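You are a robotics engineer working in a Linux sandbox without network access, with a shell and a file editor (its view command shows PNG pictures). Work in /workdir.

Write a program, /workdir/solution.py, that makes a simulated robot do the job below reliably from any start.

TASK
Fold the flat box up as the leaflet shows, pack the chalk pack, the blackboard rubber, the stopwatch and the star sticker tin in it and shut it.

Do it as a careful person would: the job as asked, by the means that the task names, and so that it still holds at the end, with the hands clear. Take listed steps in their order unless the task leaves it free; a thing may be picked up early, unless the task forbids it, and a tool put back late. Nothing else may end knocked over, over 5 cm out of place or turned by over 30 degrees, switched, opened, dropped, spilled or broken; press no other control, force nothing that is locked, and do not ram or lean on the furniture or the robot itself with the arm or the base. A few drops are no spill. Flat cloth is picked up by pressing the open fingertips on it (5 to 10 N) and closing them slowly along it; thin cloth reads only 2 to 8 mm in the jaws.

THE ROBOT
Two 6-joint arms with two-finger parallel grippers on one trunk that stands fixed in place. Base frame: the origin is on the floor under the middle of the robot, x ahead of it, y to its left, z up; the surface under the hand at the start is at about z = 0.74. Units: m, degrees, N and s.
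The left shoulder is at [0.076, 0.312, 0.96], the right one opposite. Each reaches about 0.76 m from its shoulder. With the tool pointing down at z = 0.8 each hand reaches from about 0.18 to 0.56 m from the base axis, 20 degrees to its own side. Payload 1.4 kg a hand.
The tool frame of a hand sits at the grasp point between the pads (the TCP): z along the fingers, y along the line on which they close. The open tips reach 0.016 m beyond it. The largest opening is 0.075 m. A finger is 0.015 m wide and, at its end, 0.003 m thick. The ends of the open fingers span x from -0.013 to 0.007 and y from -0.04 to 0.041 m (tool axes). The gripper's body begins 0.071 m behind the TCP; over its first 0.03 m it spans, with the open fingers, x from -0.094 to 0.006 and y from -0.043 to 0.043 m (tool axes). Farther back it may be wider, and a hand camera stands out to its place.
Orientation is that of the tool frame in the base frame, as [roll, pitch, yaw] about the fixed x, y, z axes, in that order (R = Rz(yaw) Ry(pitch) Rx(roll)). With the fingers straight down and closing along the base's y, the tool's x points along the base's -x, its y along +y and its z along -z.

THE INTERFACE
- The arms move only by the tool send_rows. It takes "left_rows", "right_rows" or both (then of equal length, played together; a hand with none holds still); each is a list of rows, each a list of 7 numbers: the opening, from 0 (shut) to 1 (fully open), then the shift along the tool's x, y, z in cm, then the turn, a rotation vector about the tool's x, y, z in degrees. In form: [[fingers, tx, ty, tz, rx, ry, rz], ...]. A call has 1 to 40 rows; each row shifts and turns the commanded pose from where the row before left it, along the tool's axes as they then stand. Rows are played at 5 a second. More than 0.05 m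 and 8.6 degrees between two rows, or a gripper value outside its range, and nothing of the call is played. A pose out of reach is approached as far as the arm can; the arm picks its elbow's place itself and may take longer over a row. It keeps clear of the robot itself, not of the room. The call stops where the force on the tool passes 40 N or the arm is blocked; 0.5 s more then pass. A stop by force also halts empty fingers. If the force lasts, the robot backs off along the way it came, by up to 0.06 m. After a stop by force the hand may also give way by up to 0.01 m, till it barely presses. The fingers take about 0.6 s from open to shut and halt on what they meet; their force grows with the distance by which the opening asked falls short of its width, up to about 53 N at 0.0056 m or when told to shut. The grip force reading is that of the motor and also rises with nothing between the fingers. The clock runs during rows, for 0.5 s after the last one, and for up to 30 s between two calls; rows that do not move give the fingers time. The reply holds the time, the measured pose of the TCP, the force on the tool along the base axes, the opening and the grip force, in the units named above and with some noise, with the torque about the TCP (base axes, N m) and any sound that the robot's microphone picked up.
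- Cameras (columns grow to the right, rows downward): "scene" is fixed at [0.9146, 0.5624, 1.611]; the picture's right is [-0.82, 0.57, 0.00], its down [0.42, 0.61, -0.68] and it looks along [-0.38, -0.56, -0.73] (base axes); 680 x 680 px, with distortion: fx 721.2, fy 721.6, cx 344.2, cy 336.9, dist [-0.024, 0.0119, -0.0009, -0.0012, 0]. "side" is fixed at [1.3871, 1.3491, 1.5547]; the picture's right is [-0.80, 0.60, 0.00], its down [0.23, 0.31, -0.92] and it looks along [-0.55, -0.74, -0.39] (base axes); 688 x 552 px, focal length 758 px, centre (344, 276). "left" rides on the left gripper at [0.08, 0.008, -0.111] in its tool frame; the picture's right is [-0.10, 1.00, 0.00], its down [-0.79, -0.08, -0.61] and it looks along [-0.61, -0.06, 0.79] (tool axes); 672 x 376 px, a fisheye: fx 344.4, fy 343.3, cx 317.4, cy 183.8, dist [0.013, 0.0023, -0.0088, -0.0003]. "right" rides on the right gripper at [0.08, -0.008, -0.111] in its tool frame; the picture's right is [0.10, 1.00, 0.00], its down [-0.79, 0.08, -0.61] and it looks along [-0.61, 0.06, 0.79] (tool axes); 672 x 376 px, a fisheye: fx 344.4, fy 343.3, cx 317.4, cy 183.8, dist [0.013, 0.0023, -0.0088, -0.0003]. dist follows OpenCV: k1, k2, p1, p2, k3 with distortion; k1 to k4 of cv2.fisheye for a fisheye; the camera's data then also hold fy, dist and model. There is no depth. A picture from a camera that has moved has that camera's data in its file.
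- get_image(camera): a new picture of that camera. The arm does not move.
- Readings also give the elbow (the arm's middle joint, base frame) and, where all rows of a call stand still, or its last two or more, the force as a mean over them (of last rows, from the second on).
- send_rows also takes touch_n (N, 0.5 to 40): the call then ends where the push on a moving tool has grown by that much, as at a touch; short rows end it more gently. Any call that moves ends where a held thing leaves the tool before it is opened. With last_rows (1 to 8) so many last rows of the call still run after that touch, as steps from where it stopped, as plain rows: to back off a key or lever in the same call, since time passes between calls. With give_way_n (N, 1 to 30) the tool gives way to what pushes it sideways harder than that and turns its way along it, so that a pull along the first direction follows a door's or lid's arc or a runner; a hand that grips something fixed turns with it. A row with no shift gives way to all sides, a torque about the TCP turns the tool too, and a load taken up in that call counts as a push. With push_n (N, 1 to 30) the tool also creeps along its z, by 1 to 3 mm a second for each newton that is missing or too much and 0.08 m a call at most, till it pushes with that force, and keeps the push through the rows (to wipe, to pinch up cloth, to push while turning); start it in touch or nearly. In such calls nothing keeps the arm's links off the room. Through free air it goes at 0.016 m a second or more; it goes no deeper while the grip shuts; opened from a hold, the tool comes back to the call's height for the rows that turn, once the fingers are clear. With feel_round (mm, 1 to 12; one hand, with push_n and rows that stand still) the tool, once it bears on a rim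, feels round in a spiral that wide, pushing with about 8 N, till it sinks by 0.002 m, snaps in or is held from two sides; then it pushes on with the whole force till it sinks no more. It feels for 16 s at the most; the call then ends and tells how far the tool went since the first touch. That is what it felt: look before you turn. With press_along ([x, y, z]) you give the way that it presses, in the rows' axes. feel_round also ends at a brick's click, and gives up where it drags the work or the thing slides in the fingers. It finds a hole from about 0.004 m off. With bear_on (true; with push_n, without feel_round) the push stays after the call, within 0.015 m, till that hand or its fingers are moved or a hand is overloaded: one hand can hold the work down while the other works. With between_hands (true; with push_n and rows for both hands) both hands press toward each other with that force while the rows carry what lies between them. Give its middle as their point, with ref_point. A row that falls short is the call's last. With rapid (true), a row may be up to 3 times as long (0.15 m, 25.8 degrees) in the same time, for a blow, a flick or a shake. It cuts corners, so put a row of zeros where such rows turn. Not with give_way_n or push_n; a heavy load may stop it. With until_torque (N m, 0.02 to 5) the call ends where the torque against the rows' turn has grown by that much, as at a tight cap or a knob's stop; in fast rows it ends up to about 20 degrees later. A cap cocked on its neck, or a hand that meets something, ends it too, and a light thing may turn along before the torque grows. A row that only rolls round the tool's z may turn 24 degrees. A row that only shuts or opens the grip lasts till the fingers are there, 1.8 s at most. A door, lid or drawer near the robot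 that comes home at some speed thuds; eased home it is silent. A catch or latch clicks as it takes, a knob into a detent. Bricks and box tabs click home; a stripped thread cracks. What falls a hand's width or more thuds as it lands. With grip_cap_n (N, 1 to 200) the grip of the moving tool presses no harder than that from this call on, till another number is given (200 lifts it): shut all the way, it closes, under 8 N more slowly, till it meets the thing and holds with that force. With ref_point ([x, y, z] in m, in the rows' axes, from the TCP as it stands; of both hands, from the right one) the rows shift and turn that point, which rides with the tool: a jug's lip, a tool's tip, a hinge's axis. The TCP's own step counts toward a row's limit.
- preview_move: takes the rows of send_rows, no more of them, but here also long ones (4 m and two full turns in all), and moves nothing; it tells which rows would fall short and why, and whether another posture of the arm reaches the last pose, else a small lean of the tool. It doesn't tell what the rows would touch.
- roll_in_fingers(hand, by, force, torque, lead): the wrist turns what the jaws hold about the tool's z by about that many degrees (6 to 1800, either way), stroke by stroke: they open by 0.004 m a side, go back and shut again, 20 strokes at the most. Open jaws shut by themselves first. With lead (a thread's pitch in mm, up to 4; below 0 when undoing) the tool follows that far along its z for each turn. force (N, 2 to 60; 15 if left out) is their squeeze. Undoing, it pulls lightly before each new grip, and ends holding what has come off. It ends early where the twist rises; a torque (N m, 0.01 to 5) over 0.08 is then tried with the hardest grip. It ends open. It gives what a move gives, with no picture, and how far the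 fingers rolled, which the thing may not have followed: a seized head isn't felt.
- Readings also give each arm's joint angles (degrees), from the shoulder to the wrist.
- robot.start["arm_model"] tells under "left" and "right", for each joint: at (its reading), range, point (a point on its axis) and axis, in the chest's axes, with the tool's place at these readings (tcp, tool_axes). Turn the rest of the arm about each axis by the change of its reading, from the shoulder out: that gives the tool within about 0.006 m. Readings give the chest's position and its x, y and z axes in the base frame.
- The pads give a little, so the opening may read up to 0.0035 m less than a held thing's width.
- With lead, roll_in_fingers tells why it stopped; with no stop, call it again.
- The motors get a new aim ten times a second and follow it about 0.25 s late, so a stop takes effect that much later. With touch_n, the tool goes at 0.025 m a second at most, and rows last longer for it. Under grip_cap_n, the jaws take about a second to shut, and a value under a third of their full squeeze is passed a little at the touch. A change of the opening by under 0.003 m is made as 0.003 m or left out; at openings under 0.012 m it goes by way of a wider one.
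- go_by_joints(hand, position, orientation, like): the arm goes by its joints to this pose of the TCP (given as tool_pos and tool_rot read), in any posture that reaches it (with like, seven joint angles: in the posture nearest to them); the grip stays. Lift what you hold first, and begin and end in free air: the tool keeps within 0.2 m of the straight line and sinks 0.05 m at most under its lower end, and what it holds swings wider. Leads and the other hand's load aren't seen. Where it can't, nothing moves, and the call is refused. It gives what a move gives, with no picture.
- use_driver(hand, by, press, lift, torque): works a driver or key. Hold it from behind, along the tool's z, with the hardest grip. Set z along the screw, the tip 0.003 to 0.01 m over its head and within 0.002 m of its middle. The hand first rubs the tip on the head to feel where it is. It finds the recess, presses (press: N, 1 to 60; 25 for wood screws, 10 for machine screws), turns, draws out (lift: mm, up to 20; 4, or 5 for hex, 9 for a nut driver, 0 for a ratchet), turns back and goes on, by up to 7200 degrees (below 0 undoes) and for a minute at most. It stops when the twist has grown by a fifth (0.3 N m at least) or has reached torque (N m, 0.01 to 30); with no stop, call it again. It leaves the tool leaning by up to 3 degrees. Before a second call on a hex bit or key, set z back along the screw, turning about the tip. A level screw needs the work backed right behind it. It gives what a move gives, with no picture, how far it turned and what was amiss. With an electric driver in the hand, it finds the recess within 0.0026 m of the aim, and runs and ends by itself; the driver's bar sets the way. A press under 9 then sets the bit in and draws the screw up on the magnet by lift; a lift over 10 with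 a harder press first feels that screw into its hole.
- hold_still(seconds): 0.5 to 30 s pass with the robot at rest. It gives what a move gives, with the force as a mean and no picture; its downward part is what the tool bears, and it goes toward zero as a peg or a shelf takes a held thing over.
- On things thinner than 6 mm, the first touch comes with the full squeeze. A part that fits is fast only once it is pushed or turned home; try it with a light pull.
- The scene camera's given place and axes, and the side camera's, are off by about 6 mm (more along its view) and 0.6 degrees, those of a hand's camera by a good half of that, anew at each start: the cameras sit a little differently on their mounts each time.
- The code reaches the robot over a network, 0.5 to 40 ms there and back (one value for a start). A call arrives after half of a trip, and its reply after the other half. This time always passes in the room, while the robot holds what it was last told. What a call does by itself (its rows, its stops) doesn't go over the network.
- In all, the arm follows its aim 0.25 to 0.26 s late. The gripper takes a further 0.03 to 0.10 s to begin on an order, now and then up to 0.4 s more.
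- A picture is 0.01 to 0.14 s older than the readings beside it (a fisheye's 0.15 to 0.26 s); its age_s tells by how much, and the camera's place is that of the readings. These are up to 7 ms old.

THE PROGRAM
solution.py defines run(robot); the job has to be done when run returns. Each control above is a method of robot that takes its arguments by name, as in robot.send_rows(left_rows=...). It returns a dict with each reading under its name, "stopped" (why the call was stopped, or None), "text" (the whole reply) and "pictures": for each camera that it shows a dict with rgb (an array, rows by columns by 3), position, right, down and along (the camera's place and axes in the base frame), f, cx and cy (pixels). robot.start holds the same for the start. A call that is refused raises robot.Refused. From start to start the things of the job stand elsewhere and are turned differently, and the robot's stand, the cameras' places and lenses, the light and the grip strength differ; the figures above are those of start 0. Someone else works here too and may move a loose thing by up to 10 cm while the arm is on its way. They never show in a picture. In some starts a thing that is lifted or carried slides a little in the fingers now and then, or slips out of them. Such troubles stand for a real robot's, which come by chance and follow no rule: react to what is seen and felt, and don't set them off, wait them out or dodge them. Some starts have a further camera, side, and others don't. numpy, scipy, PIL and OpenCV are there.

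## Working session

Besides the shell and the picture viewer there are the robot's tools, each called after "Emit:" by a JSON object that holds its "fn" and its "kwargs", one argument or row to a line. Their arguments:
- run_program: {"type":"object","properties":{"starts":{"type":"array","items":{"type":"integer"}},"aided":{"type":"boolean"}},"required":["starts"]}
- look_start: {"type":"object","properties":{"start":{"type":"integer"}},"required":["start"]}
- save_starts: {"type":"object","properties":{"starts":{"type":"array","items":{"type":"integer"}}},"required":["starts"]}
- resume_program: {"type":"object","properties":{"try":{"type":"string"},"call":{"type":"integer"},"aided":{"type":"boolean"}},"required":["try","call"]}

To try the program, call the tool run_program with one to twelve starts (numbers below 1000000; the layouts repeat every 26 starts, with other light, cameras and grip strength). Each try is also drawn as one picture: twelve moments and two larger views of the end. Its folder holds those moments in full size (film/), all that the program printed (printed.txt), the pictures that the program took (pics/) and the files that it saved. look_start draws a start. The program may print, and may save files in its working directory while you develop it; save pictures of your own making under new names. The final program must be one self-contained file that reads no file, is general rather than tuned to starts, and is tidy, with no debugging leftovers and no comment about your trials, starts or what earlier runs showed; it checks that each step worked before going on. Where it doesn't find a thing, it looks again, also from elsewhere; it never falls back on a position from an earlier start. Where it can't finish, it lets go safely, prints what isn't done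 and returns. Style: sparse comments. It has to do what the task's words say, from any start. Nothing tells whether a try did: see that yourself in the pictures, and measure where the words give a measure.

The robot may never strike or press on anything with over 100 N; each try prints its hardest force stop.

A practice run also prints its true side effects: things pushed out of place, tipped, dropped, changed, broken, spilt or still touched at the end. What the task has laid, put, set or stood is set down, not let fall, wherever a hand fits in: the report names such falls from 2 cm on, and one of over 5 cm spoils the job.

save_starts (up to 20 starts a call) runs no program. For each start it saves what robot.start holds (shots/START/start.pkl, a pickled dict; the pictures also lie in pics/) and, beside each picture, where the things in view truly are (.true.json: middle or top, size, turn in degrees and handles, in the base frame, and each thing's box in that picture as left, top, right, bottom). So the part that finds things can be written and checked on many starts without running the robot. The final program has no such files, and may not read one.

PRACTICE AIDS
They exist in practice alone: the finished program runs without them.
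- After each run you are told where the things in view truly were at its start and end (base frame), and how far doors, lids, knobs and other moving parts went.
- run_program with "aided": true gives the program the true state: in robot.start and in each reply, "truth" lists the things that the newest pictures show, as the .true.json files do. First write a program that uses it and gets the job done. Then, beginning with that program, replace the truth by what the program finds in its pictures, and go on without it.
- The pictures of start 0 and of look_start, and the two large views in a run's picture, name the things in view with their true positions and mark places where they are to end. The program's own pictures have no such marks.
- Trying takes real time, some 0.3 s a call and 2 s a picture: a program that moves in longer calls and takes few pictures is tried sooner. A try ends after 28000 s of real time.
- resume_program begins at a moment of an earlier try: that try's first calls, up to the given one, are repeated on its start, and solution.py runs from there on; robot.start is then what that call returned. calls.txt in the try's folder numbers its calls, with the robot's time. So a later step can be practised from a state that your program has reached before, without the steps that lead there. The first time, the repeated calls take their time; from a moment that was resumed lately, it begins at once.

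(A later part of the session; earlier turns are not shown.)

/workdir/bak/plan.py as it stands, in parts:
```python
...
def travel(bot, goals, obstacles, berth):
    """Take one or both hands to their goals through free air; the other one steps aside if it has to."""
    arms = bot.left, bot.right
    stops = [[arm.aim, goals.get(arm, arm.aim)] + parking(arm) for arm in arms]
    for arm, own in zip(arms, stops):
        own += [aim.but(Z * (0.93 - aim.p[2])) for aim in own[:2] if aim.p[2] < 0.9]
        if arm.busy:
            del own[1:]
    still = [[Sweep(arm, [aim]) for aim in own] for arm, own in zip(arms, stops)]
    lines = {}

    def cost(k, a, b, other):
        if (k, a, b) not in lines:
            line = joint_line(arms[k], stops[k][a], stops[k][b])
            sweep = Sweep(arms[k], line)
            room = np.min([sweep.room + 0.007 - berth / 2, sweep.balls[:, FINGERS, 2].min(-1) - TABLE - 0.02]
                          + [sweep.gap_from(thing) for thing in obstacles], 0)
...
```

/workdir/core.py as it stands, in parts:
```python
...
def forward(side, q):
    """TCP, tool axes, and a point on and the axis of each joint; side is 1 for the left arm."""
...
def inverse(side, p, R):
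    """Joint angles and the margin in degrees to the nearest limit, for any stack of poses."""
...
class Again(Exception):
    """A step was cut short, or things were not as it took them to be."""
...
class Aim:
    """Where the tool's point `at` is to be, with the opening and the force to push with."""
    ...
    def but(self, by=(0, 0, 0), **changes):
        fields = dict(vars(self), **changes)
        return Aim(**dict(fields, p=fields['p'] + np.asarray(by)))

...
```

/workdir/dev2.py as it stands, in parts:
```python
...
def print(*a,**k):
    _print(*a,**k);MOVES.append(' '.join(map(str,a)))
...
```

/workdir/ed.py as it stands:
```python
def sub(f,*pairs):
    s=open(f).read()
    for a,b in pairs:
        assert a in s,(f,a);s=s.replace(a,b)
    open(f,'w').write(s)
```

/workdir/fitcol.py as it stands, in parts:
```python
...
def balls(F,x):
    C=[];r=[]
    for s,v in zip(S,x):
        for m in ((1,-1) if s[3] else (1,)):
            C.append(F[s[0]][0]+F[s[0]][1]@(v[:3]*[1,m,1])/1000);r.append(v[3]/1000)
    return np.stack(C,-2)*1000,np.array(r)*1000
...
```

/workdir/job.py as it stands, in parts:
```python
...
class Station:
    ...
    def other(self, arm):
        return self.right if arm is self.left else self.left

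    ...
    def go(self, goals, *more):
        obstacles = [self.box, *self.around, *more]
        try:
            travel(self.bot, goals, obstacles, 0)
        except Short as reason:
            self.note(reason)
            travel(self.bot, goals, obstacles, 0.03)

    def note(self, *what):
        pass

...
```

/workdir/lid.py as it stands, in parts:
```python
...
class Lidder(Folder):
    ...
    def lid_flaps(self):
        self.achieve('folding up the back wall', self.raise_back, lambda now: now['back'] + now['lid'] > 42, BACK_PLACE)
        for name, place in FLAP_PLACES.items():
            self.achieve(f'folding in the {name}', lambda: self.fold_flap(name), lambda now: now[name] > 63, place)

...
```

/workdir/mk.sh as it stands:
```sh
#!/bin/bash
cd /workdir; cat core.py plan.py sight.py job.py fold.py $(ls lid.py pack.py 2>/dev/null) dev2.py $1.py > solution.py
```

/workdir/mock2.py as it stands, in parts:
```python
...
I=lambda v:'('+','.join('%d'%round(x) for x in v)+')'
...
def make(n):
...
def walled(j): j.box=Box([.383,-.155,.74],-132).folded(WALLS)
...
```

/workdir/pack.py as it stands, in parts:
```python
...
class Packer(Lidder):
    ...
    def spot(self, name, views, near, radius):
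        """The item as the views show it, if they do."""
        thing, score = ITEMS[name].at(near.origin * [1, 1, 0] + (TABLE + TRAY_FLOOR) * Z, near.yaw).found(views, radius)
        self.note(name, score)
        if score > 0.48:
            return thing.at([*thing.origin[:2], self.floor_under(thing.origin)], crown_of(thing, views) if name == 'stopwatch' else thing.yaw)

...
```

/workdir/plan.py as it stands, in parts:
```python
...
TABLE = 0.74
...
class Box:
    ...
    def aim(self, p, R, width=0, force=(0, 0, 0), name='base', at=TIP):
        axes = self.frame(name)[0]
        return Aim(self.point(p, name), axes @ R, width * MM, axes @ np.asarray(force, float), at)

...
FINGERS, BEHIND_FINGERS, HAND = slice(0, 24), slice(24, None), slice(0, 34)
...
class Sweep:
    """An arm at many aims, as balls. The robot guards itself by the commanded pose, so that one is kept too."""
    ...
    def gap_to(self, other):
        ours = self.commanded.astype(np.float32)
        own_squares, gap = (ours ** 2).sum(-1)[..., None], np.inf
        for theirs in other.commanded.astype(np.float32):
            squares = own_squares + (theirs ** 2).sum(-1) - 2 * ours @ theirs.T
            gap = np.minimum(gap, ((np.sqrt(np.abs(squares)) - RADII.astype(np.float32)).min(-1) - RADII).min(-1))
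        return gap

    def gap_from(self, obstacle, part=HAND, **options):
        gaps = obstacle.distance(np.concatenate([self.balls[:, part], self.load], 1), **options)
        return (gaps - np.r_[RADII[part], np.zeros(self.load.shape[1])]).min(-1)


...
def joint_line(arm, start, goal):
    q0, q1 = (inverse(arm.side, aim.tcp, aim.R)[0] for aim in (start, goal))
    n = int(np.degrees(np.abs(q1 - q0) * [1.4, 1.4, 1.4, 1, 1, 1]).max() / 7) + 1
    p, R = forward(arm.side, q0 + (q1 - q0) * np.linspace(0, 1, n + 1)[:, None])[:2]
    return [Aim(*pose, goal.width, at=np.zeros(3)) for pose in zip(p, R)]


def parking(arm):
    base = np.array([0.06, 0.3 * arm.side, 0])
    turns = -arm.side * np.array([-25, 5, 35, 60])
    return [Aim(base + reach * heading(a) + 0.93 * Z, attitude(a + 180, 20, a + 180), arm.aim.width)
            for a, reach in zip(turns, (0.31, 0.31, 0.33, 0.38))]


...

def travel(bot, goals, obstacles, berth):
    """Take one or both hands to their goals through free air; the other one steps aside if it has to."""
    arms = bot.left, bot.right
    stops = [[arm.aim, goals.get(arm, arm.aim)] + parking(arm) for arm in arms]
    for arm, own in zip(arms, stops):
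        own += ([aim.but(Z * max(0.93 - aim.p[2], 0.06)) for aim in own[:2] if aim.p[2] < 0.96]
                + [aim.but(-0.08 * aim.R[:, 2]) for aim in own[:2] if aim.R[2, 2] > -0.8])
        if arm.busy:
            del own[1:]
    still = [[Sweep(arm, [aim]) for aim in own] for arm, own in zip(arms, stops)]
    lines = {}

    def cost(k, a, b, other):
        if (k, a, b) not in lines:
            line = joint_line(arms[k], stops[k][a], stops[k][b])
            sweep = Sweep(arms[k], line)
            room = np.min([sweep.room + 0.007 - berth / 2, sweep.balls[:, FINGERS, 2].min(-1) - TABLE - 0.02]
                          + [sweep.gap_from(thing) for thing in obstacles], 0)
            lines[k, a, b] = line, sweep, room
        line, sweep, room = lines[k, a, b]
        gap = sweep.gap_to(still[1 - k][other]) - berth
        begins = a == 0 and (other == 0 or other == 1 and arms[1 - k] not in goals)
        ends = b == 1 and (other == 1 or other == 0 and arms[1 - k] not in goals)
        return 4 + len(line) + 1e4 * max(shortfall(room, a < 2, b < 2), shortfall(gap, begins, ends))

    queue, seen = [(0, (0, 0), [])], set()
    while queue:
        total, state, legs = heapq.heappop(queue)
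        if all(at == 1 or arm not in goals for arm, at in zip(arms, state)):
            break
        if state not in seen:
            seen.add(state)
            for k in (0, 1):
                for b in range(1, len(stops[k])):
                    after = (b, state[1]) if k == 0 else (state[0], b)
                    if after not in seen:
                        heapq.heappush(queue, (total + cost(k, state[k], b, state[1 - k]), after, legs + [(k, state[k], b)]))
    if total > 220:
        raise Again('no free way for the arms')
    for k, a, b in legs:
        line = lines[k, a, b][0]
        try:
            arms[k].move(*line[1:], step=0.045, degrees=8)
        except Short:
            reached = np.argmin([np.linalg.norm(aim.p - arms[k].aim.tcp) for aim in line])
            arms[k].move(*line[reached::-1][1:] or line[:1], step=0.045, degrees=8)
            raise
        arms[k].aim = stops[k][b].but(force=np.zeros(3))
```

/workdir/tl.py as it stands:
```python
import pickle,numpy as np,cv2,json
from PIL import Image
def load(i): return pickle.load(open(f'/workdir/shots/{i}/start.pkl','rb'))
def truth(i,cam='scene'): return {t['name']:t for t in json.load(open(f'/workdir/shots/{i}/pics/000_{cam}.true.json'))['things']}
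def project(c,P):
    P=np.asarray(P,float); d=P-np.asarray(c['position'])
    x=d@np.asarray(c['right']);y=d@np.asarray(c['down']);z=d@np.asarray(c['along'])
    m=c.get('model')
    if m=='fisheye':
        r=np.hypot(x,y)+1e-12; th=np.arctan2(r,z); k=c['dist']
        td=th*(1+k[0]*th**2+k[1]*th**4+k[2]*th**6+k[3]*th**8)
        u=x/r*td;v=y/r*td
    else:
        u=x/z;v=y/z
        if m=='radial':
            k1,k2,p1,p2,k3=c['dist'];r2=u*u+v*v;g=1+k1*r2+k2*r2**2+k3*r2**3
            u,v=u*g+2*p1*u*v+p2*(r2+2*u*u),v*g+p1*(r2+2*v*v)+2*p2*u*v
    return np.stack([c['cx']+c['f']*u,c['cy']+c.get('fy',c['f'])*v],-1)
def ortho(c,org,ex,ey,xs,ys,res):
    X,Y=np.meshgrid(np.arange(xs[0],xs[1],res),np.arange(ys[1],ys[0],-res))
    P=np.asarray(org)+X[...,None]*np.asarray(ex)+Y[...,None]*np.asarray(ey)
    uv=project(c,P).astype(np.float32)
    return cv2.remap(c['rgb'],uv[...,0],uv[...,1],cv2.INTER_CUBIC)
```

```bash
cd /workdir; export OMP_NUM_THREADS=1 OPENBLAS_NUM_THREADS=1
sed -i 's/score > 0.48:/score > 0.43:/' pack.py
cat > t4.py <<'E'
import sys;sys.argv=['','']
from mock2 import *
j=make(6);walled(j)
go=j.go
def go2(goals,*m):
    try: go(goals,*m)
    except Again:
        for a in goals:
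            g=goals[a];print(a.name,I(np.degrees(inverse(a.side,g.tcp,g.R)[0])),I(1000*g.p),'gap',Sweep(a,[g]).gap_to(Sweep(j.other(a),[goals[j.other(a)]])))
            for st in [a.aim,g.but(.06*Z),g.but(-.08*g.R[:,2])]+parking(a):
                ln=joint_line(a,st,g);S=Sweep(a,ln);print(I(1000*S.room),I(1000*S.gap_from(j.box)),[round(1000*S.gap_from(o).min()) for o in j.around])
        raise SystemExit
j.go=go2
j.lid_flaps()
E
python t4.py
```

```text
right (-21,59,43,75,23,-45) (560,-328,930) gap [0.17617955]
(49,58,68,77,86,96,101,95,89,82,76,70,63,57,51,44,38,32,25) (26,15,5,-3,-4,-6,1,8,2,0,-5,-10,-11,-6,0,5,11,17,20) [135, 361]
(-24,-14,-5,4,11,18,25) (39,33,27,22,18,18,20) [135, 396]
(-46,-34,-23,-11,1,13,25) (23,24,24,24,22,20,20) [105, 396]
(76,78,74,70,67,63,59,55,51,48,44,40,36,33,29,25) (102,88,74,60,48,39,34,35,25,8,-2,2,7,12,17,20) [135, 396]
(76,78,74,70,67,63,59,55,51,48,44,40,36,33,29,25) (86,78,72,67,63,59,56,56,46,32,19,9,-3,-5,8,20) [135, 334]
(81,77,73,69,65,61,57,53,49,45,41,37,33,29,25) (139,141,145,150,149,141,131,108,85,62,38,14,-2,-1,20) [135, 226]
(78,75,72,69,66,62,59,56,53,50,47,44,41,38,34,31,28,25) (175,161,148,138,130,126,125,123,122,120,118,91,64,39,14,-7,-2,20) [135, 172]
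left (53,51,66,63,90,-79) (372,-44,814) gap [0.17617954]
(43,51,51,51,51,51,51,51,50,50,50,50,50,50,50,50,50,50,50,50,50,50,50,50,50,50,50) (32,29,28,27,27,27,28,30,33,35,38,41,43,45,43,40,37,34,31,28,26,24,23,23,24,25,27) [350, 88]
(26,38,50) (84,54,27) [350, 95]
(17,28,39,50) (104,77,51,27) [350, 95]
(76,80,78,76,74,72,70,68,66,64,62,60,58,56,54,52,50) (451,432,412,390,367,341,311,279,247,216,186,157,128,100,69,39,27) [195, 76]
(76,79,76,74,71,68,66,63,61,58,55,53,50) (305,288,269,248,226,202,177,151,125,97,69,41,27) [271, 85]
(81,79,76,74,71,68,66,63,60,58,55,53,50) (193,183,172,161,148,135,121,104,87,69,53,39,27) [350, 95]
(78,76,73,71,69,66,64,62,59,57,55,52,50) (165,154,143,132,120,108,96,84,72,60,48,37,27) [350, 95]
```

```bash
cd /workdir; export OMP_NUM_THREADS=1 OPENBLAS_NUM_THREADS=1
python - <<'E'
from ed import sub
sub('plan.py',('''def travel(bot, goals, obstacles, berth):
    """Take one or both hands to their goals through free air; the other one steps aside if it has to."""
    arms = bot.left, bot.right
''','''def air_around(sweep, obstacles, berth=0):
    return np.min([sweep.room + 0.007 - berth / 2, sweep.balls[:, FINGERS, 2].min(-1) - TABLE - 0.02]
                  + [sweep.gap_from(thing) for thing in obstacles], 0)


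def detours(arm, ends, obstacles, chance):
    """Some free poses not far from the ends of a way."""
    q = chance.choice([inverse(arm.side, aim.tcp, aim.R)[0] for aim in ends], 200) + chance.normal(0, 0.25, (200, 6))
    aims = [Aim(p, R, arm.aim.width, at=np.zeros(3)) for p, R in zip(*forward(arm.side, q)[:2])]
    return [aim for aim, room in zip(aims, air_around(Sweep(arm, aims), obstacles)) if room > 0.025][:8]


def travel(bot, goals, obstacles, berth, chance=None):
    """Take one or both hands to their goals through free air; the other one steps aside if it has to."""
    arms = bot.left, bot.right
'''),('''        own += ([aim.but(Z * max(0.93 - aim.p[2], 0.06)) for aim in own[:2] if aim.p[2] < 0.96]
                + [aim.but(-0.08 * aim.R[:, 2]) for aim in own[:2] if aim.R[2, 2] > -0.8])
''','''        own += [aim.but(Z * (0.93 - aim.p[2])) for aim in own[:2] if aim.p[2] < 0.9]
        if chance:
            own += detours(arm, own[:2], obstacles, chance)
'''),('''            room = np.min([sweep.room + 0.007 - berth / 2, sweep.balls[:, FINGERS, 2].min(-1) - TABLE - 0.02]
                          + [sweep.gap_from(thing) for thing in obstacles], 0)
            lines[k, a, b] = line, sweep, room
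''','''            lines[k, a, b] = line, sweep, air_around(sweep, obstacles, berth)
'''),('''        if all(at == 1 or arm not in goals for arm, at in zip(arms, state)):
            break''','''        if total > 220:
            return False
        if all(at == 1 or arm not in goals for arm, at in zip(arms, state)):
            break'''),('''    if total > 220:
        raise Again('no free way for the arms')
''',''),('''        arms[k].aim = stops[k][b].but(force=np.zeros(3))
''','''        arms[k].aim = stops[k][b].but(force=np.zeros(3))
    return True
'''))
sub('job.py',('''        obstacles = [self.box, *self.around, *more]
        try:
            travel(self.bot, goals, obstacles, 0)
        except Short as reason:
            self.note(reason)
            travel(self.bot, goals, obstacles, 0.03)
''','''        berth = 0
        for chance in (None, self.chance, self.chance, self.chance):
            try:
                if travel(self.bot, goals, [self.box, *self.around, *more], berth, chance):
                    return
            except Short as reason:
                self.note(reason)
                berth = 0.03
        raise Again('no free way for the arms')
'''))
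E
python mock2.py 'walled(j);j.lid_flaps();j.close()' 5 6; ./mk.sh x3
```

```text
5: |bw 20 |rw 20 |t 20 |lwcc 4(330,-140,-72) |clc 20(325,-135,-94) |sl 27(313,-134,-94) [190c 75e 13s]
6: |bw 20 |rw 20 |t 20 |lwc 17(350,-100,-84) |cl 20 |sl 17(338,-101,-84) [166c 9e 5s]
```

Emit:
{"fn": "run_program", "kwargs": {
  "starts": [0,2,4,13,20,19],
  "aided": true
}}

```text
start 0: the program ran to its end; ended at 220 s after 173 calls; force stops 0; side effects: none; picture: runs/073_start0/film.png
truly, at the start (base frame, m): flat box middle [0.31, -0.117, 0.741], turned -134.0 degrees; chalk pack middle [0.546, 0.171, 0.754], turned 45.0 degrees; flat box inside top [0.311, -0.119, 0.743], turned -134.0 degrees; blackboard rubber middle [0.61, 0.103, 0.754], turned 38.0 degrees; stopwatch middle [0.63, 0.247, 0.753], turned 52.0 degrees; star sticker tin middle [0.692, 0.176, 0.753], turned 27.0 degrees; flat box back wall middle [0.389, -0.195, 0.741], turned to -0.0 degrees (shut 90.0, open 0.0); flat box front wall middle [0.23, -0.04, 0.741], turned to -0.0 degrees (shut 90.0, open 0.0); flat box right side middle [0.222, -0.208, 0.741], turned to 0.0 degrees (shut 90.0, open 0.0); flat box left side middle [0.398, -0.027, 0.741], turned to 0.0 degrees (shut 90.0, open 0.0); flat box wall top middle [0.21, -0.02, 0.741], turned to -0.0 degrees (shut 90.0, open 0.0); flat box right back ear middle [0.301, -0.285, 0.741], turned to 0.0 degrees (shut 90.0, open 0.0); flat box left back ear middle [0.477, -0.105, 0.741], turned to 0.0 degrees (shut 90.0, open 0.0); flat box right front ear middle [0.141, -0.129, 0.741], turned to -0.0 degrees (shut 90.0, open 0.0); flat box inner wall middle [0.191, -0.001, 0.741], turned to -0.0 degrees (shut 90.0, open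 0.0); flat box left front ear middle [0.318, 0.051, 0.741], turned to -0.0 degrees (shut 90.0, open 0.0)
truly, at the end (base frame, m): flat box middle [0.31, -0.117, 0.741], turned -134.0 degrees; chalk pack middle [0.546, 0.171, 0.754], turned 45.0 degrees; flat box inside top [0.311, -0.119, 0.743], turned -134.0 degrees; blackboard rubber middle [0.61, 0.103, 0.754], turned 38.0 degrees; stopwatch middle [0.63, 0.247, 0.753], turned 52.0 degrees; star sticker tin middle [0.692, 0.176, 0.753], turned 27.0 degrees; desk things tray middle [0.617, 0.17, 0.746], turned 42.0 degrees; flat box right back ear middle [0.301, -0.285, 0.741], turned to 0.0 degrees (shut 90.0, open 0.0); flat box back wall middle [0.389, -0.195, 0.741], turned to -0.0 degrees (shut 90.0, open 0.0); flat box right lid wing middle [0.386, -0.355, 0.741], turned to 0.0 degrees (shut 90.0, open 0.0); flat box lid middle [0.465, -0.269, 0.741], turned to 0.0 degrees (shut 90.0, open 0.0); flat box right side middle [0.222, -0.208, 0.741], turned to 0.0 degrees (shut 90.0, open 0.0); flat box lid flap middle [0.538, -0.341, 0.741], turned to 0.0 degrees (shut 90.0, open 0.0); flat box left lid wing middle [0.548, -0.189, 0.741], turned to 0.0 degrees (shut 90.0, open 0.0); flat box left back ear middle [0.477, -0.105, 0.741], turned to 0.0 degrees (shut 90.0, open 0.0); flat box left side middle [0.398, -0.027, 0.741], turned to 0.0 degrees (shut 90.0, open 0.0)
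truly, parts that move: flat box back wall turns from 90 (shut) to 0 (open) degrees: -0 at the start, -0 to -0 on the way, -0 at the end; flat box front wall turns from 90 (shut) to 0 (open) degrees: -0 at the start, -0 to -0 on the way, -0 at the end; flat box right side turns from 90 (shut) to 0 (open) degrees: 0 at the start, 0 to 0 on the way, 0 at the end; flat box left side turns from 90 (shut) to 0 (open) degrees: 0 at the start, 0 to 0 on the way, 0 at the end; flat box wall top turns from 90 (shut) to 0 (open) degrees: -0 at the start, -0 to -0 on the way, -0 at the end; flat box right back ear turns from 90 (shut) to 0 (open) degrees: 0 at the start, 0 to 0 on the way, 0 at the end; flat box left back ear turns from 90 (shut) to 0 (open) degrees: 0 at the start, 0 to 0 on the way, 0 at the end; flat box right front ear turns from 90 (shut) to 0 (open) degrees: -0 at the start, -0 to -0 on the way, -0 at the end
    left hand would fall short: row 11: the arm would meet the robot's body; short by 0.005 m and 2.0 degrees gap 127 room [59, 76] ['(52,25,94,59,92,-78)', '(5,-1,114,47,90,0)']
    left hand would fall short: row 11: the arm would meet the robot's body; short by 0.005 m and 2.0 degrees gap 127 room [59, 76] ['(52,25,94,59,92,-78)', '(5,-1,114,47,90,0)']
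    left hand would fall short: row 11: the arm would meet the robot's body; short by 0.005 m and 2.0 degrees gap 127 room [59, 76] ['(52,25,94,59,92,-78)', '(5,-1,114,47,90,0)']
    left hand would fall short: row 11: the arm would meet the robot's body; short by 0.005 m and 2.0 degrees gap 127 room [59, 76] ['(52,25,94,59,92,-78)', '(5,-1,114,47,90,0)']
survey (302,-119,225) #96 t132 d(-7,5)+1
packing the star sticker tin at (345,-110,-90)
    the star sticker tin has gone
tray (611,167,42) [0.617, 0.17, 0.746] 42.0
    the star sticker tin has gone
tray (611,167,42) [0.617, 0.17, 0.746] 42.0
    the star sticker tin has gone
tray (611,167,42) [0.617, 0.17, 0.746] 42.0
    the star sticker tin has gone
tray (611,167,42) [0.617, 0.17, 0.746] 42.0
    the star sticker tin has gone
tray (611,167,42) [0.617, 0.17, 0.746] 42.0
    the star sticker tin has gone
tray (611,167,42) [0.617, 0.17, 0.746] 42.0
    the star sticker tin has gone
tray (611,167,42) [0.617, 0.17, 0.746] 42.0
GiveUp('packing the star sticker tin')
real s 264 {'preview_move': 33, 'send_rows': 132, 'get_image': 39, 'hold_still': 23} cpu 32

start 2: the program ran to its end; ended at 530 s after 482 calls; force stops 0; side effects: none; picture: runs/073_start2/film.png
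truly, at the start (base frame, m): flat box middle [0.298, -0.132, 0.741], turned -124.0 degrees; chalk pack middle [0.564, 0.034, 0.754], turned 93.0 degrees; flat box inside top [0.299, -0.133, 0.743], turned -124.0 degrees; blackboard rubber middle [0.657, 0.036, 0.754], turned 86.0 degrees; stopwatch middle [0.563, 0.147, 0.753], turned 100.0 degrees; star sticker tin middle [0.658, 0.146, 0.753], turned 75.0 degrees; flat box back wall middle [0.39, -0.194, 0.741], turned to -0.0 degrees (shut 90.0, open 0.0); flat box left back ear middle [0.46, -0.089, 0.741], turned to 0.0 degrees (shut 90.0, open 0.0); flat box right back ear middle [0.319, -0.298, 0.741], turned to 0.0 degrees (shut 90.0, open 0.0); flat box left side middle [0.369, -0.027, 0.741], turned to 0.0 degrees (shut 90.0, open 0.0); flat box left front ear middle [0.275, 0.036, 0.741], turned to -0.0 degrees (shut 90.0, open 0.0); flat box right side middle [0.228, -0.236, 0.741], turned to 0.0 degrees (shut 90.0, open 0.0); flat box lid middle [0.478, -0.253, 0.741], turned to 0.0 degrees (shut 90.0, open 0.0); flat box front wall middle [0.206, -0.069, 0.741], turned to -0.0 degrees (shut 90.0, open 0.0); flat box left lid wing middle [0.546, -0.159, 0.741], turned to 0.0 degrees (shut 90.0, open 0.0); flat box right lid wing middle [0.416, -0.351, 0.741], turned to 0.0 degrees (shut 90.0, open 0.0)
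truly, at the end (base frame, m): flat box middle [0.298, -0.132, 0.741], turned -124.0 degrees; chalk pack middle [0.564, 0.034, 0.754], turned 93.0 degrees; flat box inside top [0.299, -0.133, 0.743], turned -124.0 degrees; blackboard rubber middle [0.657, 0.036, 0.754], turned 86.0 degrees; stopwatch middle [0.56, 0.166, 0.753], turned 90.0 degrees; star sticker tin middle [0.37, -0.158, 0.752], turned 53.0 degrees; desk things tray middle [0.612, 0.086, 0.746], turned 90.0 degrees; flat box right back ear middle [0.319, -0.298, 0.742], turned to 0.0 degrees (shut 90.0, open 0.0); flat box back wall middle [0.39, -0.194, 0.742], turned to 0.0 degrees (shut 90.0, open 0.0); flat box right lid wing middle [0.416, -0.351, 0.742], turned to -0.0 degrees (shut 90.0, open 0.0); flat box right side middle [0.228, -0.236, 0.742], turned to 0.0 degrees (shut 90.0, open 0.0); flat box lid middle [0.478, -0.253, 0.742], turned to -0.0 degrees (shut 90.0, open 0.0); flat box left back ear middle [0.46, -0.089, 0.742], turned to 0.0 degrees (shut 90.0, open 0.0); flat box lid flap middle [0.562, -0.31, 0.741], turned to 0.0 degrees (shut 90.0, open 0.0); flat box left side middle [0.369, -0.027, 0.742], turned to 0.0 degrees (shut 90.0, open 0.0); flat box left lid wing middle [0.546, -0.159, 0.742], turned to -0.0 degrees (shut 90.0, open 0.0)
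truly, parts that move: flat box back wall turns from 90 (shut) to 0 (open) degrees: -0 at the start, -0 to -0 on the way, 0 at the end; flat box left back ear turns from 90 (shut) to 0 (open) degrees: 0 at the start, 0 to 0 on the way, 0 at the end; flat box right back ear turns from 90 (shut) to 0 (open) degrees: 0 at the start, 0 to 0 on the way, 0 at the end; flat box left side turns from 90 (shut) to 0 (open) degrees: 0 at the start, 0 to 0 on the way, 0 at the end; flat box left front ear turns from 90 (shut) to 0 (open) degrees: -0 at the start, -0 to -0 on the way, -0 at the end; flat box right side turns from 90 (shut) to 0 (open) degrees: 0 at the start, 0 to 0 on the way, 0 at the end; flat box lid turns from 90 (shut) to 0 (open) degrees: 0 at the start, 0 to 0 on the way, -0 at the end; flat box front wall turns from 90 (shut) to 0 (open) degrees: -0 at the start, -0 to -0 on the way, -0 at the end
he arm would meet the other arm; short by 0.007 m and 0.0 degrees gap 131 room [75, 75] ['(59,14,97,50,88,-3)', '(4,-1,114,49,88,2)']
    left hand would fall short: row 8: the arm would meet the other arm; short by 0.007 m and 0.0 degrees gap 131 room [75, 75] ['(59,14,97,50,88,-3)', '(4,-1,114,49,88,2)']
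    left hand would fall short: row 8: the arm would meet the other arm; short by 0.007 m and 0.0 degrees gap 131 room [75, 75] ['(59,14,97,50,88,-3)', '(4,-1,114,49,88,2)']
    left hand would fall short: row 8: the arm would meet the other arm; short by 0.007 m and 0.0 degrees gap 131 room [75, 75] ['(59,14,97,50,88,-3)', '(4,-1,114,49,88,2)']
    no free way for the arms
star (48,25,12)(53,0) tray (619,89,-89) [0.612, 0.086, 0.746] 90.0
    stopwatch 13 19
    left hand would fall short: row 8: the arm would meet the other arm; short by 0.007 m and 0.0 degrees gap 131 room [75, 75] ['(59,14,97,50,88,-3)', '(4,-1,114,49,88,2)']
    left hand would fall short: row 8: the arm would meet the other arm; short by 0.007 m and 0.0 degrees gap 131 room [75, 75] ['(59,14,97,50,88,-3)', '(4,-1,114,49,88,2)']
    left hand would fall short: row 8: the arm would meet the other arm; short by 0.007 m and 0.0 degrees gap 131 room [75, 75] ['(59,14,97,50,88,-3)', '(4,-1,114,49,88,2)']
    left hand would fall short: row 8: the arm would meet the other arm; short by 0.007 m and 0.0 degrees gap 131 room [75, 75] ['(59,14,97,50,88,-3)', '(4,-1,114,49,88,2)']
    no free way for the arms
star (48,25,12)(53,0) tray (619,89,-89) [0.612, 0.086, 0.746] 90.0
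    stopwatch 13 19
    left hand would fall short: row 8: the arm would meet the other arm; short by 0.007 m and 0.0 degrees gap 131 room [75, 75] ['(59,14,97,50,88,-3)', '(4,-1,114,49,88,2)']
    left hand would fall short: row 8: the arm would meet the other arm; short by 0.007 m and 0.0 degrees gap 131 room [75, 75] ['(59,14,97,50,88,-3)', '(4,-1,114,49,88,2)']
    left hand would fall short: row 8: the arm would meet the other arm; short by 0.007 m and 0.0 degrees gap 131 room [75, 75] ['(59,14,97,50,88,-3)', '(4,-1,114,49,88,2)']
    left hand would fall short: row 8: the arm would meet the other arm; short by 0.007 m and 0.0 degrees gap 131 room [75, 75] ['(59,14,97,50,88,-3)', '(4,-1,114,49,88,2)']
    no free way for the arms
star (48,25,12)(53,0) tray (619,89,-89) [0.612, 0.086, 0.746] 90.0
GiveUp('packing the stopwatch')
real s 706 {'preview_move': 68, 'send_rows': 520, 'get_image': 44, 'hold_still': 22} cpu 45

start 4: the program ran to its end; ended at 473 s after 427 calls; force stops 0; side effects: none; picture: runs/073_start4/film.png
truly, at the start (base frame, m): flat box middle [0.355, -0.053, 0.741], turned -115.0 degrees; chalk pack middle [0.675, 0.255, 0.754], turned -88.0 degrees; flat box inside top [0.356, -0.054, 0.743], turned -115.0 degrees; blackboard rubber middle [0.582, 0.256, 0.754], turned -95.0 degrees; stopwatch middle [0.673, 0.142, 0.753], turned -81.0 degrees; star sticker tin middle [0.578, 0.146, 0.753], turned -106.0 degrees; flat box front wall middle [0.254, -0.006, 0.741], turned to -0.0 degrees (shut 90.0, open 0.0); flat box wall top middle [0.229, 0.005, 0.741], turned to -0.0 degrees (shut 90.0, open 0.0); flat box inner wall middle [0.204, 0.017, 0.741], turned to -0.0 degrees (shut 90.0, open 0.0); flat box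 right front ear middle [0.2, -0.12, 0.741], turned to -0.0 degrees (shut 90.0, open 0.0); flat box right side middle [0.302, -0.168, 0.741], turned to 0.0 degrees (shut 90.0, open 0.0); flat box left front ear middle [0.306, 0.108, 0.741], turned to -0.0 degrees (shut 90.0, open 0.0); flat box left side middle [0.408, 0.061, 0.741], turned to 0.0 degrees (shut 90.0, open 0.0); flat box back wall middle [0.456, -0.1, 0.741], turned to -0.0 degrees (shut 90.0, open 0.0); flat box right back ear middle [0.402, -0.214, 0.741], turned to 0.0 degrees (shut 90.0, open 0.0); flat box left back ear middle [0.508, 0.014, 0.741], turned to 0.0 degrees (shut 90.0, open 0.0)
truly, at the end (base frame, m): flat box middle [0.355, -0.053, 0.741], turned -115.0 degrees; chalk pack middle [0.675, 0.255, 0.754], turned -88.0 degrees; flat box inside top [0.356, -0.054, 0.743], turned -115.0 degrees; blackboard rubber middle [0.582, 0.256, 0.754], turned -95.0 degrees; stopwatch middle [0.673, 0.142, 0.753], turned -81.0 degrees; star sticker tin middle [0.554, 0.146, 0.753], turned -105.0 degrees; desk things tray middle [0.626, 0.204, 0.746], turned -91.0 degrees; flat box left back ear middle [0.508, 0.014, 0.741], turned to 0.0 degrees (shut 90.0, open 0.0); flat box right back ear middle [0.402, -0.214, 0.741], turned to 0.0 degrees (shut 90.0, open 0.0); flat box left side middle [0.408, 0.061, 0.741], turned to 0.0 degrees (shut 90.0, open 0.0); flat box right side middle [0.302, -0.168, 0.741], turned to 0.0 degrees (shut 90.0, open 0.0); flat box right lid wing middle [0.506, -0.251, 0.741], turned to 0.0 degrees (shut 90.0, open 0.0); flat box left lid wing middle [0.604, -0.041, 0.741], turned to 0.0 degrees (shut 90.0, open 0.0); flat box left front ear middle [0.306, 0.108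, 0.741], turned to -0.0 degrees (shut 90.0, open 0.0); flat box back wall middle [0.456, -0.1, 0.741], turned to -0.0 degrees (shut 90.0, open 0.0); flat box right front ear middle [0.2, -0.12, 0.741], turned to -0.0 degrees (shut 90.0, open 0.0)
truly, parts that move: flat box front wall turns from 90 (shut) to 0 (open) degrees: -0 at the start, -0 to -0 on the way, -0 at the end; flat box wall top turns from 90 (shut) to 0 (open) degrees: -0 at the start, -0 to -0 on the way, -0 at the end; flat box inner wall turns from 90 (shut) to 0 (open) degrees: -0 at the start, -0 to -0 on the way, -0 at the end; flat box right front ear turns from 90 (shut) to 0 (open) degrees: -0 at the start, -0 to -0 on the way, -0 at the end; flat box right side turns from 90 (shut) to 0 (open) degrees: 0 at the start, 0 to 0 on the way, 0 at the end; flat box left front ear turns from 90 (shut) to 0 (open) degrees: -0 at the start, -0 to -0 on the way, -0 at the end; flat box left side turns from 90 (shut) to 0 (open) degrees: 0 at the start, 0 to 0 on the way, 0 at the end; flat box back wall turns from 90 (shut) to 0 (open) degrees: -0 at the start, -0 to -0 on the way, -0 at the end
   left hand would fall short: row 8: the arm would meet the other arm; short by 0.009 m and 1.0 degrees gap 122 room [73, 78] ['(60,14,96,52,91,-1)', '(6,-1,113,49,89,1)']
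    left hand would fall short: row 8: the arm would meet the other arm; short by 0.009 m and 1.0 degrees gap 122 room [73, 78] ['(60,14,96,52,91,-1)', '(6,-1,113,49,89,1)']
    left hand would fall short: row 8: the arm would meet the other arm; short by 0.009 m and 1.0 degrees gap 122 room [73, 78] ['(60,14,96,52,91,-1)', '(6,-1,113,49,89,1)']
    left hand would fall short: row 8: the arm would meet the other arm; short by 0.009 m and 1.0 degrees gap 122 room [73, 78] ['(60,14,96,52,91,-1)', '(6,-1,113,49,89,1)']
    no free way for the arms
tray (634,196,-92) [0.626, 0.205, 0.746] -91.0
    star sticker tin 16 28
    left hand would fall short: row 8: the arm would meet the other arm; short by 0.009 m and 1.0 degrees gap 122 room [73, 78] ['(60,14,96,52,91,-1)', '(6,-1,113,49,89,1)']
    left hand would fall short: row 8: the arm would meet the other arm; short by 0.009 m and 1.0 degrees gap 122 room [73, 78] ['(60,14,96,52,91,-1)', '(6,-1,113,49,89,1)']
    left hand would fall short: row 8: the arm would meet the other arm; short by 0.009 m and 1.0 degrees gap 122 room [73, 78] ['(60,14,96,52,91,-1)', '(6,-1,113,49,89,1)']
    left hand would fall short: row 8: the arm would meet the other arm; short by 0.009 m and 1.0 degrees gap 122 room [73, 78] ['(60,14,96,52,91,-1)', '(6,-1,113,49,89,1)']
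    no free way for the arms
tray (634,196,-92) [0.626, 0.205, 0.746] -91.0
    star sticker tin 16 28
    left hand would fall short: row 8: the arm would meet the other arm; short by 0.009 m and 1.0 degrees gap 122 room [73, 78] ['(60,14,96,52,91,-1)', '(6,-1,113,49,89,1)']
    left hand would fall short: row 8: the arm would meet the other arm; short by 0.009 m and 1.0 degrees gap 122 room [73, 78] ['(60,14,96,52,91,-1)', '(6,-1,113,49,89,1)']
    left hand would fall short: row 8: the arm would meet the other arm; short by 0.009 m and 1.0 degrees gap 122 room [73, 78] ['(60,14,96,52,91,-1)', '(6,-1,113,49,89,1)']
    left hand would fall short: row 8: the arm would meet the other arm; short by 0.009 m and 1.0 degrees gap 122 room [73, 78] ['(60,14,96,52,91,-1)', '(6,-1,113,49,89,1)']
    no free way for the arms
tray (634,196,-92) [0.626, 0.204, 0.746] -91.0
GiveUp('packing the star sticker tin')
real s 649 {'preview_move': 59, 'send_rows': 466, 'get_image': 45, 'hold_still': 24} cpu 44

start 13: the program ran to its end; ended at 208 s after 170 calls; force stops 0; side effects: desk tray was pushed out of place; picture: runs/073_start13/film.png
truly, at the start (base frame, m): flat box middle [0.309, -0.124, 0.741], turned -147.0 degrees; chalk pack middle [0.627, 0.169, 0.754], turned 19.0 degrees; flat box inside top [0.31, -0.125, 0.743], turned -147.0 degrees; blackboard rubber middle [0.655, 0.081, 0.754], turned 12.0 degrees; stopwatch middle [0.736, 0.202, 0.753], turned 26.0 degrees; star sticker tin middle [0.761, 0.11, 0.753], turned 1.0 degrees; flat box front wall middle [0.248, -0.031, 0.741], turned to -0.0 degrees (shut 90.0, open 0.0); flat box left side middle [0.415, -0.054, 0.741], turned to 0.0 degrees (shut 90.0, open 0.0); flat box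 back wall middle [0.371, -0.217, 0.741], turned to -0.0 degrees (shut 90.0, open 0.0); flat box wall top middle [0.233, -0.007, 0.741], turned to -0.0 degrees (shut 90.0, open 0.0); flat box right side middle [0.204, -0.193, 0.741], turned to 0.0 degrees (shut 90.0, open 0.0); flat box left front ear middle [0.353, 0.04, 0.741], turned to -0.0 degrees (shut 90.0, open 0.0); flat box inner wall middle [0.218, 0.016, 0.741], turned to -0.0 degrees (shut 90.0, open 0.0); flat box left back ear middle [0.476, -0.147, 0.741], turned to 0.0 degrees (shut 90.0, open 0.0); flat box right front ear middle [0.142, -0.099, 0.741], turned to -0.0 degrees (shut 90.0, open 0.0); flat box right back ear middle [0.265, -0.285, 0.741], turned to 0.0 degrees (shut 90.0, open 0.0)
truly, at the end (base frame, m): flat box middle [0.309, -0.124, 0.741], turned -147.0 degrees; chalk pack middle [0.537, 0.229, 0.754], turned 12.0 degrees; flat box inside top [0.31, -0.125, 0.743], turned -147.0 degrees; blackboard rubber middle [0.555, 0.137, 0.754], turned 5.0 degrees; stopwatch middle [0.649, 0.247, 0.753], turned 18.0 degrees; star sticker tin middle [0.662, 0.153, 0.753], turned -6.0 degrees; desk things tray middle [0.596, 0.189, 0.746], turned 9.0 degrees; flat box back wall middle [0.371, -0.217, 0.741], turned to -0.0 degrees (shut 90.0, open 0.0); flat box lid middle [0.429, -0.305, 0.741], turned to 0.0 degrees (shut 90.0, open 0.0); flat box right back ear middle [0.265, -0.285, 0.741], turned to 0.0 degrees (shut 90.0, open 0.0); flat box right lid wing middle [0.333, -0.372, 0.741], turned to 0.0 degrees (shut 90.0, open 0.0); flat box left lid wing middle [0.527, -0.244, 0.741], turned to 0.0 degrees (shut 90.0, open 0.0); flat box left back ear middle [0.476, -0.147, 0.741],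 turned to 0.0 degrees (shut 90.0, open 0.0); flat box lid flap middle [0.484, -0.39, 0.741], turned to 0.0 degrees (shut 90.0, open 0.0); flat box right side middle [0.204, -0.193, 0.741], turned to 0.0 degrees (shut 90.0, open 0.0); flat box left side middle [0.415, -0.054, 0.741], turned to 0.0 degrees (shut 90.0, open 0.0)
truly, parts that move: flat box front wall turns from 90 (shut) to 0 (open) degrees: -0 at the start, -0 to -0 on the way, -0 at the end; flat box left side turns from 90 (shut) to 0 (open) degrees: 0 at the start, 0 to 0 on the way, 0 at the end; flat box back wall turns from 90 (shut) to 0 (open) degrees: -0 at the start, -0 to -0 on the way, -0 at the end; flat box wall top turns from 90 (shut) to 0 (open) degrees: -0 at the start, -0 to -0 on the way, -0 at the end; flat box right side turns from 90 (shut) to 0 (open) degrees: 0 at the start, 0 to 0 on the way, 0 at the end; flat box left front ear turns from 90 (shut) to 0 (open) degrees: -0 at the start, -0 to -0 on the way, -0 at the end; flat box inner wall turns from 90 (shut) to 0 (open) degrees: -0 at the start, -0 to -0 on the way, -0 at the end; flat box left back ear turns from 90 (shut) to 0 (open) degrees: 0 at the start, 0 to 0 on the way, 0 at the end
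survey (302,-127,213) #84 t107 d(-8,1)+1
packing the star sticker tin at (345,-110,-90)
    tray 16 -114 65 -7
tray (574,193,8) [0.596, 0.189, 0.746] 9.0
    the star sticker tin has gone
tray (595,182,7) [0.596, 0.189, 0.746] 9.0
    the star sticker tin has gone
tray (595,182,7) [0.596, 0.189, 0.746] 9.0
    the star sticker tin has gone
tray (595,182,7) [0.596, 0.189, 0.746] 9.0
    the star sticker tin has gone
tray (595,182,7) [0.596, 0.189, 0.746] 9.0
    the star sticker tin has gone
tray (595,182,7) [0.596, 0.189, 0.746] 9.0
    the star sticker tin has gone
tray (595,182,7) [0.596, 0.189, 0.746] 9.0
GiveUp('packing the star sticker tin')
real s 288 {'preview_move': 37, 'send_rows': 134, 'get_image': 42, 'hold_still': 25} cpu 39

start 20: the program ran to its end; ended at 281 s after 243 calls; force stops 0; side effects: desk tray was pushed out of place; picture: runs/073_start20/film.png
truly, at the start (base frame, m): flat box middle [0.368, -0.204, 0.741], turned -157.0 degrees; chalk pack middle [0.61, -0.086, 0.754], turned 104.0 degrees; flat box inside top [0.368, -0.206, 0.743], turned -157.0 degrees; blackboard rubber middle [0.701, -0.066, 0.754], turned 97.0 degrees; stopwatch middle [0.587, 0.025, 0.753], turned 111.0 degrees; star sticker tin middle [0.68, 0.042, 0.753], turned 86.0 degrees; flat box right side middle [0.251, -0.252, 0.741], turned to 0.0 degrees (shut 90.0, open 0.0); flat box front wall middle [0.325, -0.101, 0.741], turned to -0.0 degrees (shut 90.0, open 0.0); flat box back wall middle [0.41, -0.307, 0.741], turned to -0.0 degrees (shut 90.0, open 0.0); flat box wall top middle [0.314, -0.076, 0.741], turned to -0.0 degrees (shut 90.0, open 0.0); flat box right front ear middle [0.208, -0.148, 0.741], turned to -0.0 degrees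 (shut 90.0, open 0.0); flat box right back ear middle [0.294, -0.355, 0.741], turned to 0.0 degrees (shut 90.0, open 0.0); flat box left side middle [0.484, -0.156, 0.741], turned to 0.0 degrees (shut 90.0, open 0.0); flat box inner wall middle [0.304, -0.05, 0.741], turned to -0.0 degrees (shut 90.0, open 0.0); flat box left front ear middle [0.441, -0.052, 0.741], turned to -0.0 degrees (shut 90.0, open 0.0); flat box left back ear middle [0.526, -0.258, 0.741], turned to 0.0 degrees (shut 90.0, open 0.0)
truly, at the end (base frame, m): flat box middle [0.368, -0.204, 0.741], turned -157.0 degrees; chalk pack middle [0.588, 0.051, 0.754], turned 138.0 degrees; flat box inside top [0.368, -0.206, 0.743], turned -157.0 degrees; blackboard rubber middle [0.654, 0.09, 0.754], turned 127.0 degrees; stopwatch middle [0.311, -0.169, 0.752], turned 116.0 degrees; star sticker tin middle [0.379, -0.175, 0.752], turned 129.0 degrees; desk things tray middle [0.588, 0.105, 0.746], turned 131.0 degrees; flat box back wall middle [0.41, -0.307, 0.741], turned to 0.0 degrees (shut 90.0, open 0.0); flat box right back ear middle [0.294, -0.355, 0.742], turned to 0.0 degrees (shut 90.0, open 0.0); flat box right side middle [0.251, -0.252, 0.742], turned to 0.0 degrees (shut 90.0, open 0.0); flat box lid middle [0.451, -0.405, 0.742], turned to -0.0 degrees (shut 90.0, open 0.0); flat box left back ear middle [0.526, -0.258, 0.741], turned to 0.0 degrees (shut 90.0, open 0.0); flat box right lid wing middle [0.345, -0.452, 0.741], turned to 0.0 degrees (shut 90.0, open 0.0); flat box left side middle [0.484, -0.156, 0.741], turned to 0.0 degrees (shut 90.0, open 0.0); flat box front wall middle [0.325, -0.101, 0.742], turned to 0.0 degrees (shut 90.0, open 0.0); flat box left front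 ear middle [0.441, -0.052, 0.742], turned to 0.0 degrees (shut 90.0, open 0.0)
truly, parts that move: flat box right side turns from 90 (shut) to 0 (open) degrees: 0 at the start, 0 to 0 on the way, 0 at the end; flat box front wall turns from 90 (shut) to 0 (open) degrees: -0 at the start, -0 to -0 on the way, 0 at the end; flat box back wall turns from 90 (shut) to 0 (open) degrees: -0 at the start, -0 to -0 on the way, 0 at the end; flat box wall top turns from 90 (shut) to 0 (open) degrees: -0 at the start, -0 to -0 on the way, -0 at the end; flat box right front ear turns from 90 (shut) to 0 (open) degrees: -0 at the start, -0 to -0 on the way, 0 at the end; flat box right back ear turns from 90 (shut) to 0 (open) degrees: 0 at the start, 0 to 0 on the way, 0 at the end; flat box left side turns from 90 (shut) to 0 (open) degrees: 0 at the start, 0 to 0 on the way, 0 at the end; flat box inner wall turns from 90 (shut) to 0 (open) degrees: -0 at the start, -0 to -0 on the way, -0 at the end
survey (374,-199,203) #84 t108 d(7,2)-1
packing the star sticker tin at (345,-110,-90)
    tray 27 -90 165 37
tray (561,148,-41) [0.588, 0.105, 0.746] 131.0
    star sticker tin 16 28
star (65,34,12)(129,0) tray (590,113,-49) [0.588, 0.105, 0.746] 131.0
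packing the stopwatch at (345,-110,-90)
    stopwatch 12 0
stopw(59,-34,12)(116,0) star (65,34,12)(129,0) tray (590,113,-49) [0.588, 0.105, 0.746] 131.0
packing the blackboard rubber at (345,-110,-90)
    the blackboard rubber has gone
stopw(59,-34,12)(116,0) star (65,34,12)(129,0) tray (590,113,-49) [0.588, 0.105, 0.746] 131.0
    the blackboard rubber has gone
stopw(59,-34,12)(116,0) star (65,34,12)(129,0) tray (590,113,-49) [0.588, 0.105, 0.746] 131.0
    the blackboard rubber has gone
stopw(59,-34,12)(116,0) star (65,34,12)(129,0) tray (590,113,-49) [0.588, 0.105, 0.746] 131.0
    the blackboard rubber has gone
stopw(59,-34,12)(116,0) star (65,34,12)(129,0) tray (590,113,-49) [0.588, 0.105, 0.746] 131.0
    the blackboard rubber has gone
stopw(59,-34,12)(116,0) star (65,34,12)(129,0) tray (590,113,-49) [0.588, 0.105, 0.746] 131.0
    the blackboard rubber has gone
stopw(59,-34,12)(116,0) star (65,34,12)(129,0) tray (590,113,-49) [0.588, 0.105, 0.746] 131.0
    the blackboard rubber has gone
stopw(59,-34,12)(116,0) star (65,34,12)(129,0) tray (590,113,-49) [0.588, 0.105, 0.746] 131.0
GiveUp('packing the blackboard rubber')
real s 368 {'preview_move': 38, 'send_rows': 212, 'get_image': 48, 'hold_still': 25} cpu 40

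start 19: the program ran to its end; ended at 520 s after 469 calls; force stops 0; side effects: none; picture: runs/073_start19/film.png
truly, at the start (base frame, m): flat box middle [0.449, -0.06, 0.741], turned -134.0 degrees; chalk pack middle [0.662, 0.128, 0.754], turned 138.0 degrees; flat box inside top [0.451, -0.061, 0.743], turned -134.0 degrees; blackboard rubber middle [0.727, 0.195, 0.754], turned 131.0 degrees; stopwatch middle [0.582, 0.208, 0.753], turned 145.0 degrees; star sticker tin middle [0.651, 0.274, 0.753], turned 120.0 degrees; flat box right front ear middle [0.281, -0.073, 0.741], turned to -0.0 degrees (shut 90.0, open 0.0); flat box wall top middle [0.349, 0.037, 0.741], turned to -0.0 degrees (shut 90.0, open 0.0); flat box inner wall middle [0.329, 0.056, 0.741], turned to -0.0 degrees (shut 90.0, open 0.0); flat box front wall middle [0.369, 0.017, 0.741], turned to -0.0 degrees (shut 90.0, open 0.0); flat box right side middle [0.362, -0.151, 0.741], turned to 0.0 degrees (shut 90.0, open 0.0); flat box left front ear middle [0.455, 0.109, 0.741], turned to -0.0 degrees (shut 90.0, open 0.0); flat box right back ear middle [0.442, -0.227, 0.741], turned to 0.0 degrees (shut 90.0, open 0.0); flat box left side middle [0.537, 0.032, 0.741], turned to 0.0 degrees (shut 90.0, open 0.0); flat box back wall middle [0.53, -0.136, 0.741], turned to -0.0 degrees (shut 90.0, open 0.0); desk things tray middle [0.66, 0.199, 0.746], turned 135.0 degrees
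truly, at the end (base frame, m): flat box middle [0.449, -0.06, 0.741], turned -134.0 degrees; chalk pack middle [0.662, 0.128, 0.754], turned 138.0 degrees; flat box inside top [0.451, -0.061, 0.743], turned -134.0 degrees; blackboard rubber middle [0.727, 0.195, 0.754], turned 131.0 degrees; stopwatch middle [0.582, 0.208, 0.753], turned 145.0 degrees; star sticker tin middle [0.643, 0.303, 0.753], turned 119.0 degrees; desk things tray middle [0.66, 0.199, 0.746], turned 135.0 degrees; flat box right back ear middle [0.442, -0.227, 0.741], turned to 0.0 degrees (shut 90.0, open 0.0); flat box right side middle [0.362, -0.151, 0.741], turned to 0.0 degrees (shut 90.0, open 0.0); flat box right lid wing middle [0.529, -0.296, 0.741], turned to 0.0 degrees (shut 90.0, open 0.0); flat box left front ear middle [0.455, 0.109, 0.741], turned to -0.0 degrees (shut 90.0, open 0.0); flat box right front ear middle [0.281, -0.073, 0.741], turned to -0.0 degrees (shut 90.0, open 0.0); flat box back wall middle [0.53, -0.136, 0.741], turned to -0.0 degrees (shut 90.0, open 0.0); flat box left side middle [0.537, 0.032, 0.741], turned to 0.0 degrees (shut 90.0, open 0.0); flat box lid middle [0.606, -0.21, 0.741], turned to 0.0 degrees (shut 90.0, open 0.0); flat box front wall middle [0.369, 0.017, 0.741], turned to -0.0 degrees (shut 90.0, open 0.0)
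truly, parts that move: flat box right front ear turns from 90 (shut) to 0 (open) degrees: -0 at the start, -0 to -0 on the way, -0 at the end; flat box wall top turns from 90 (shut) to 0 (open) degrees: -0 at the start, -0 to -0 on the way, -0 at the end; flat box inner wall turns from 90 (shut) to 0 (open) degrees: -0 at the start, -0 to -0 on the way, -0 at the end; flat box front wall turns from 90 (shut) to 0 (open) degrees: -0 at the start, -0 to -0 on the way, -0 at the end; flat box right side turns from 90 (shut) to 0 (open) degrees: 0 at the start, 0 to 0 on the way, 0 at the end; flat box left front ear turns from 90 (shut) to 0 (open) degrees: -0 at the start, -0 to -0 on the way, -0 at the end; flat box right back ear turns from 90 (shut) to 0 (open) degrees: 0 at the start, 0 to 0 on the way, 0 at the end; flat box left side turns from 90 (shut) to 0 (open) degrees: 0 at the start, 0 to 0 on the way, 0 at the end
and would fall short: row 9: the arm would meet the other arm; short by 0.009 m and 1.0 degrees gap 126 room [82, 77] ['(61,13,97,47,88,-1)', '(4,-1,113,50,89,-2)']
    left hand would fall short: row 9: the arm would meet the other arm; short by 0.009 m and 1.0 degrees gap 126 room [82, 77] ['(61,13,97,47,88,-1)', '(4,-1,113,50,89,-2)']
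    left hand would fall short: row 9: the arm would meet the other arm; short by 0.009 m and 1.0 degrees gap 126 room [82, 77] ['(61,13,97,47,88,-1)', '(4,-1,113,50,89,-2)']
    left hand would fall short: row 9: the arm would meet the other arm; short by 0.009 m and 1.0 degrees gap 126 room [82, 77] ['(61,13,97,47,88,-1)', '(4,-1,113,50,89,-2)']
    no free way for the arms
tray (656,213,-44) [0.66, 0.199, 0.746] 135.0
    star sticker tin 16 28
    left hand would fall short: row 9: the arm would meet the other arm; short by 0.008 m and 0.0 degrees gap 126 room [82, 77] ['(61,13,97,47,88,-1)', '(4,-1,113,50,89,-2)']
    left hand would fall short: row 9: the arm would meet the other arm; short by 0.008 m and 0.0 degrees gap 126 room [82, 77] ['(61,13,97,47,88,-1)', '(4,-1,113,50,89,-2)']
    left hand would fall short: row 9: the arm would meet the other arm; short by 0.008 m and 0.0 degrees gap 126 room [82, 77] ['(61,13,97,47,88,-1)', '(4,-1,113,50,89,-2)']
    left hand would fall short: row 9: the arm would meet the other arm; short by 0.008 m and 0.0 degrees gap 126 room [82, 77] ['(61,13,97,47,88,-1)', '(4,-1,113,50,89,-2)']
    no free way for the arms
tray (656,213,-44) [0.66, 0.199, 0.746] 135.0
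    star sticker tin 16 28
    left hand would fall short: row 9: the arm would meet the other arm; short by 0.008 m and 0.0 degrees gap 126 room [82, 77] ['(61,13,97,47,88,-1)', '(4,-1,113,50,89,-2)']
    left hand would fall short: row 9: the arm would meet the other arm; short by 0.008 m and 0.0 degrees gap 126 room [82, 77] ['(61,13,97,47,88,-1)', '(4,-1,113,50,89,-2)']
    left hand would fall short: row 9: the arm would meet the other arm; short by 0.008 m and 0.0 degrees gap 126 room [82, 77] ['(61,13,97,47,88,-1)', '(4,-1,113,50,89,-2)']
    left hand would fall short: row 9: the arm would meet the other arm; short by 0.006 m and 0.0 degrees gap 126 room [82, 77] ['(61,13,97,47,88,-1)', '(4,-1,113,50,89,-2)']
    no free way for the arms
tray (656,213,-44) [0.66, 0.199, 0.746] 135.0
GiveUp('packing the star sticker tin')
real s 694 {'preview_move': 66, 'send_rows': 496, 'get_image': 46, 'hold_still': 29} cpu 45
```

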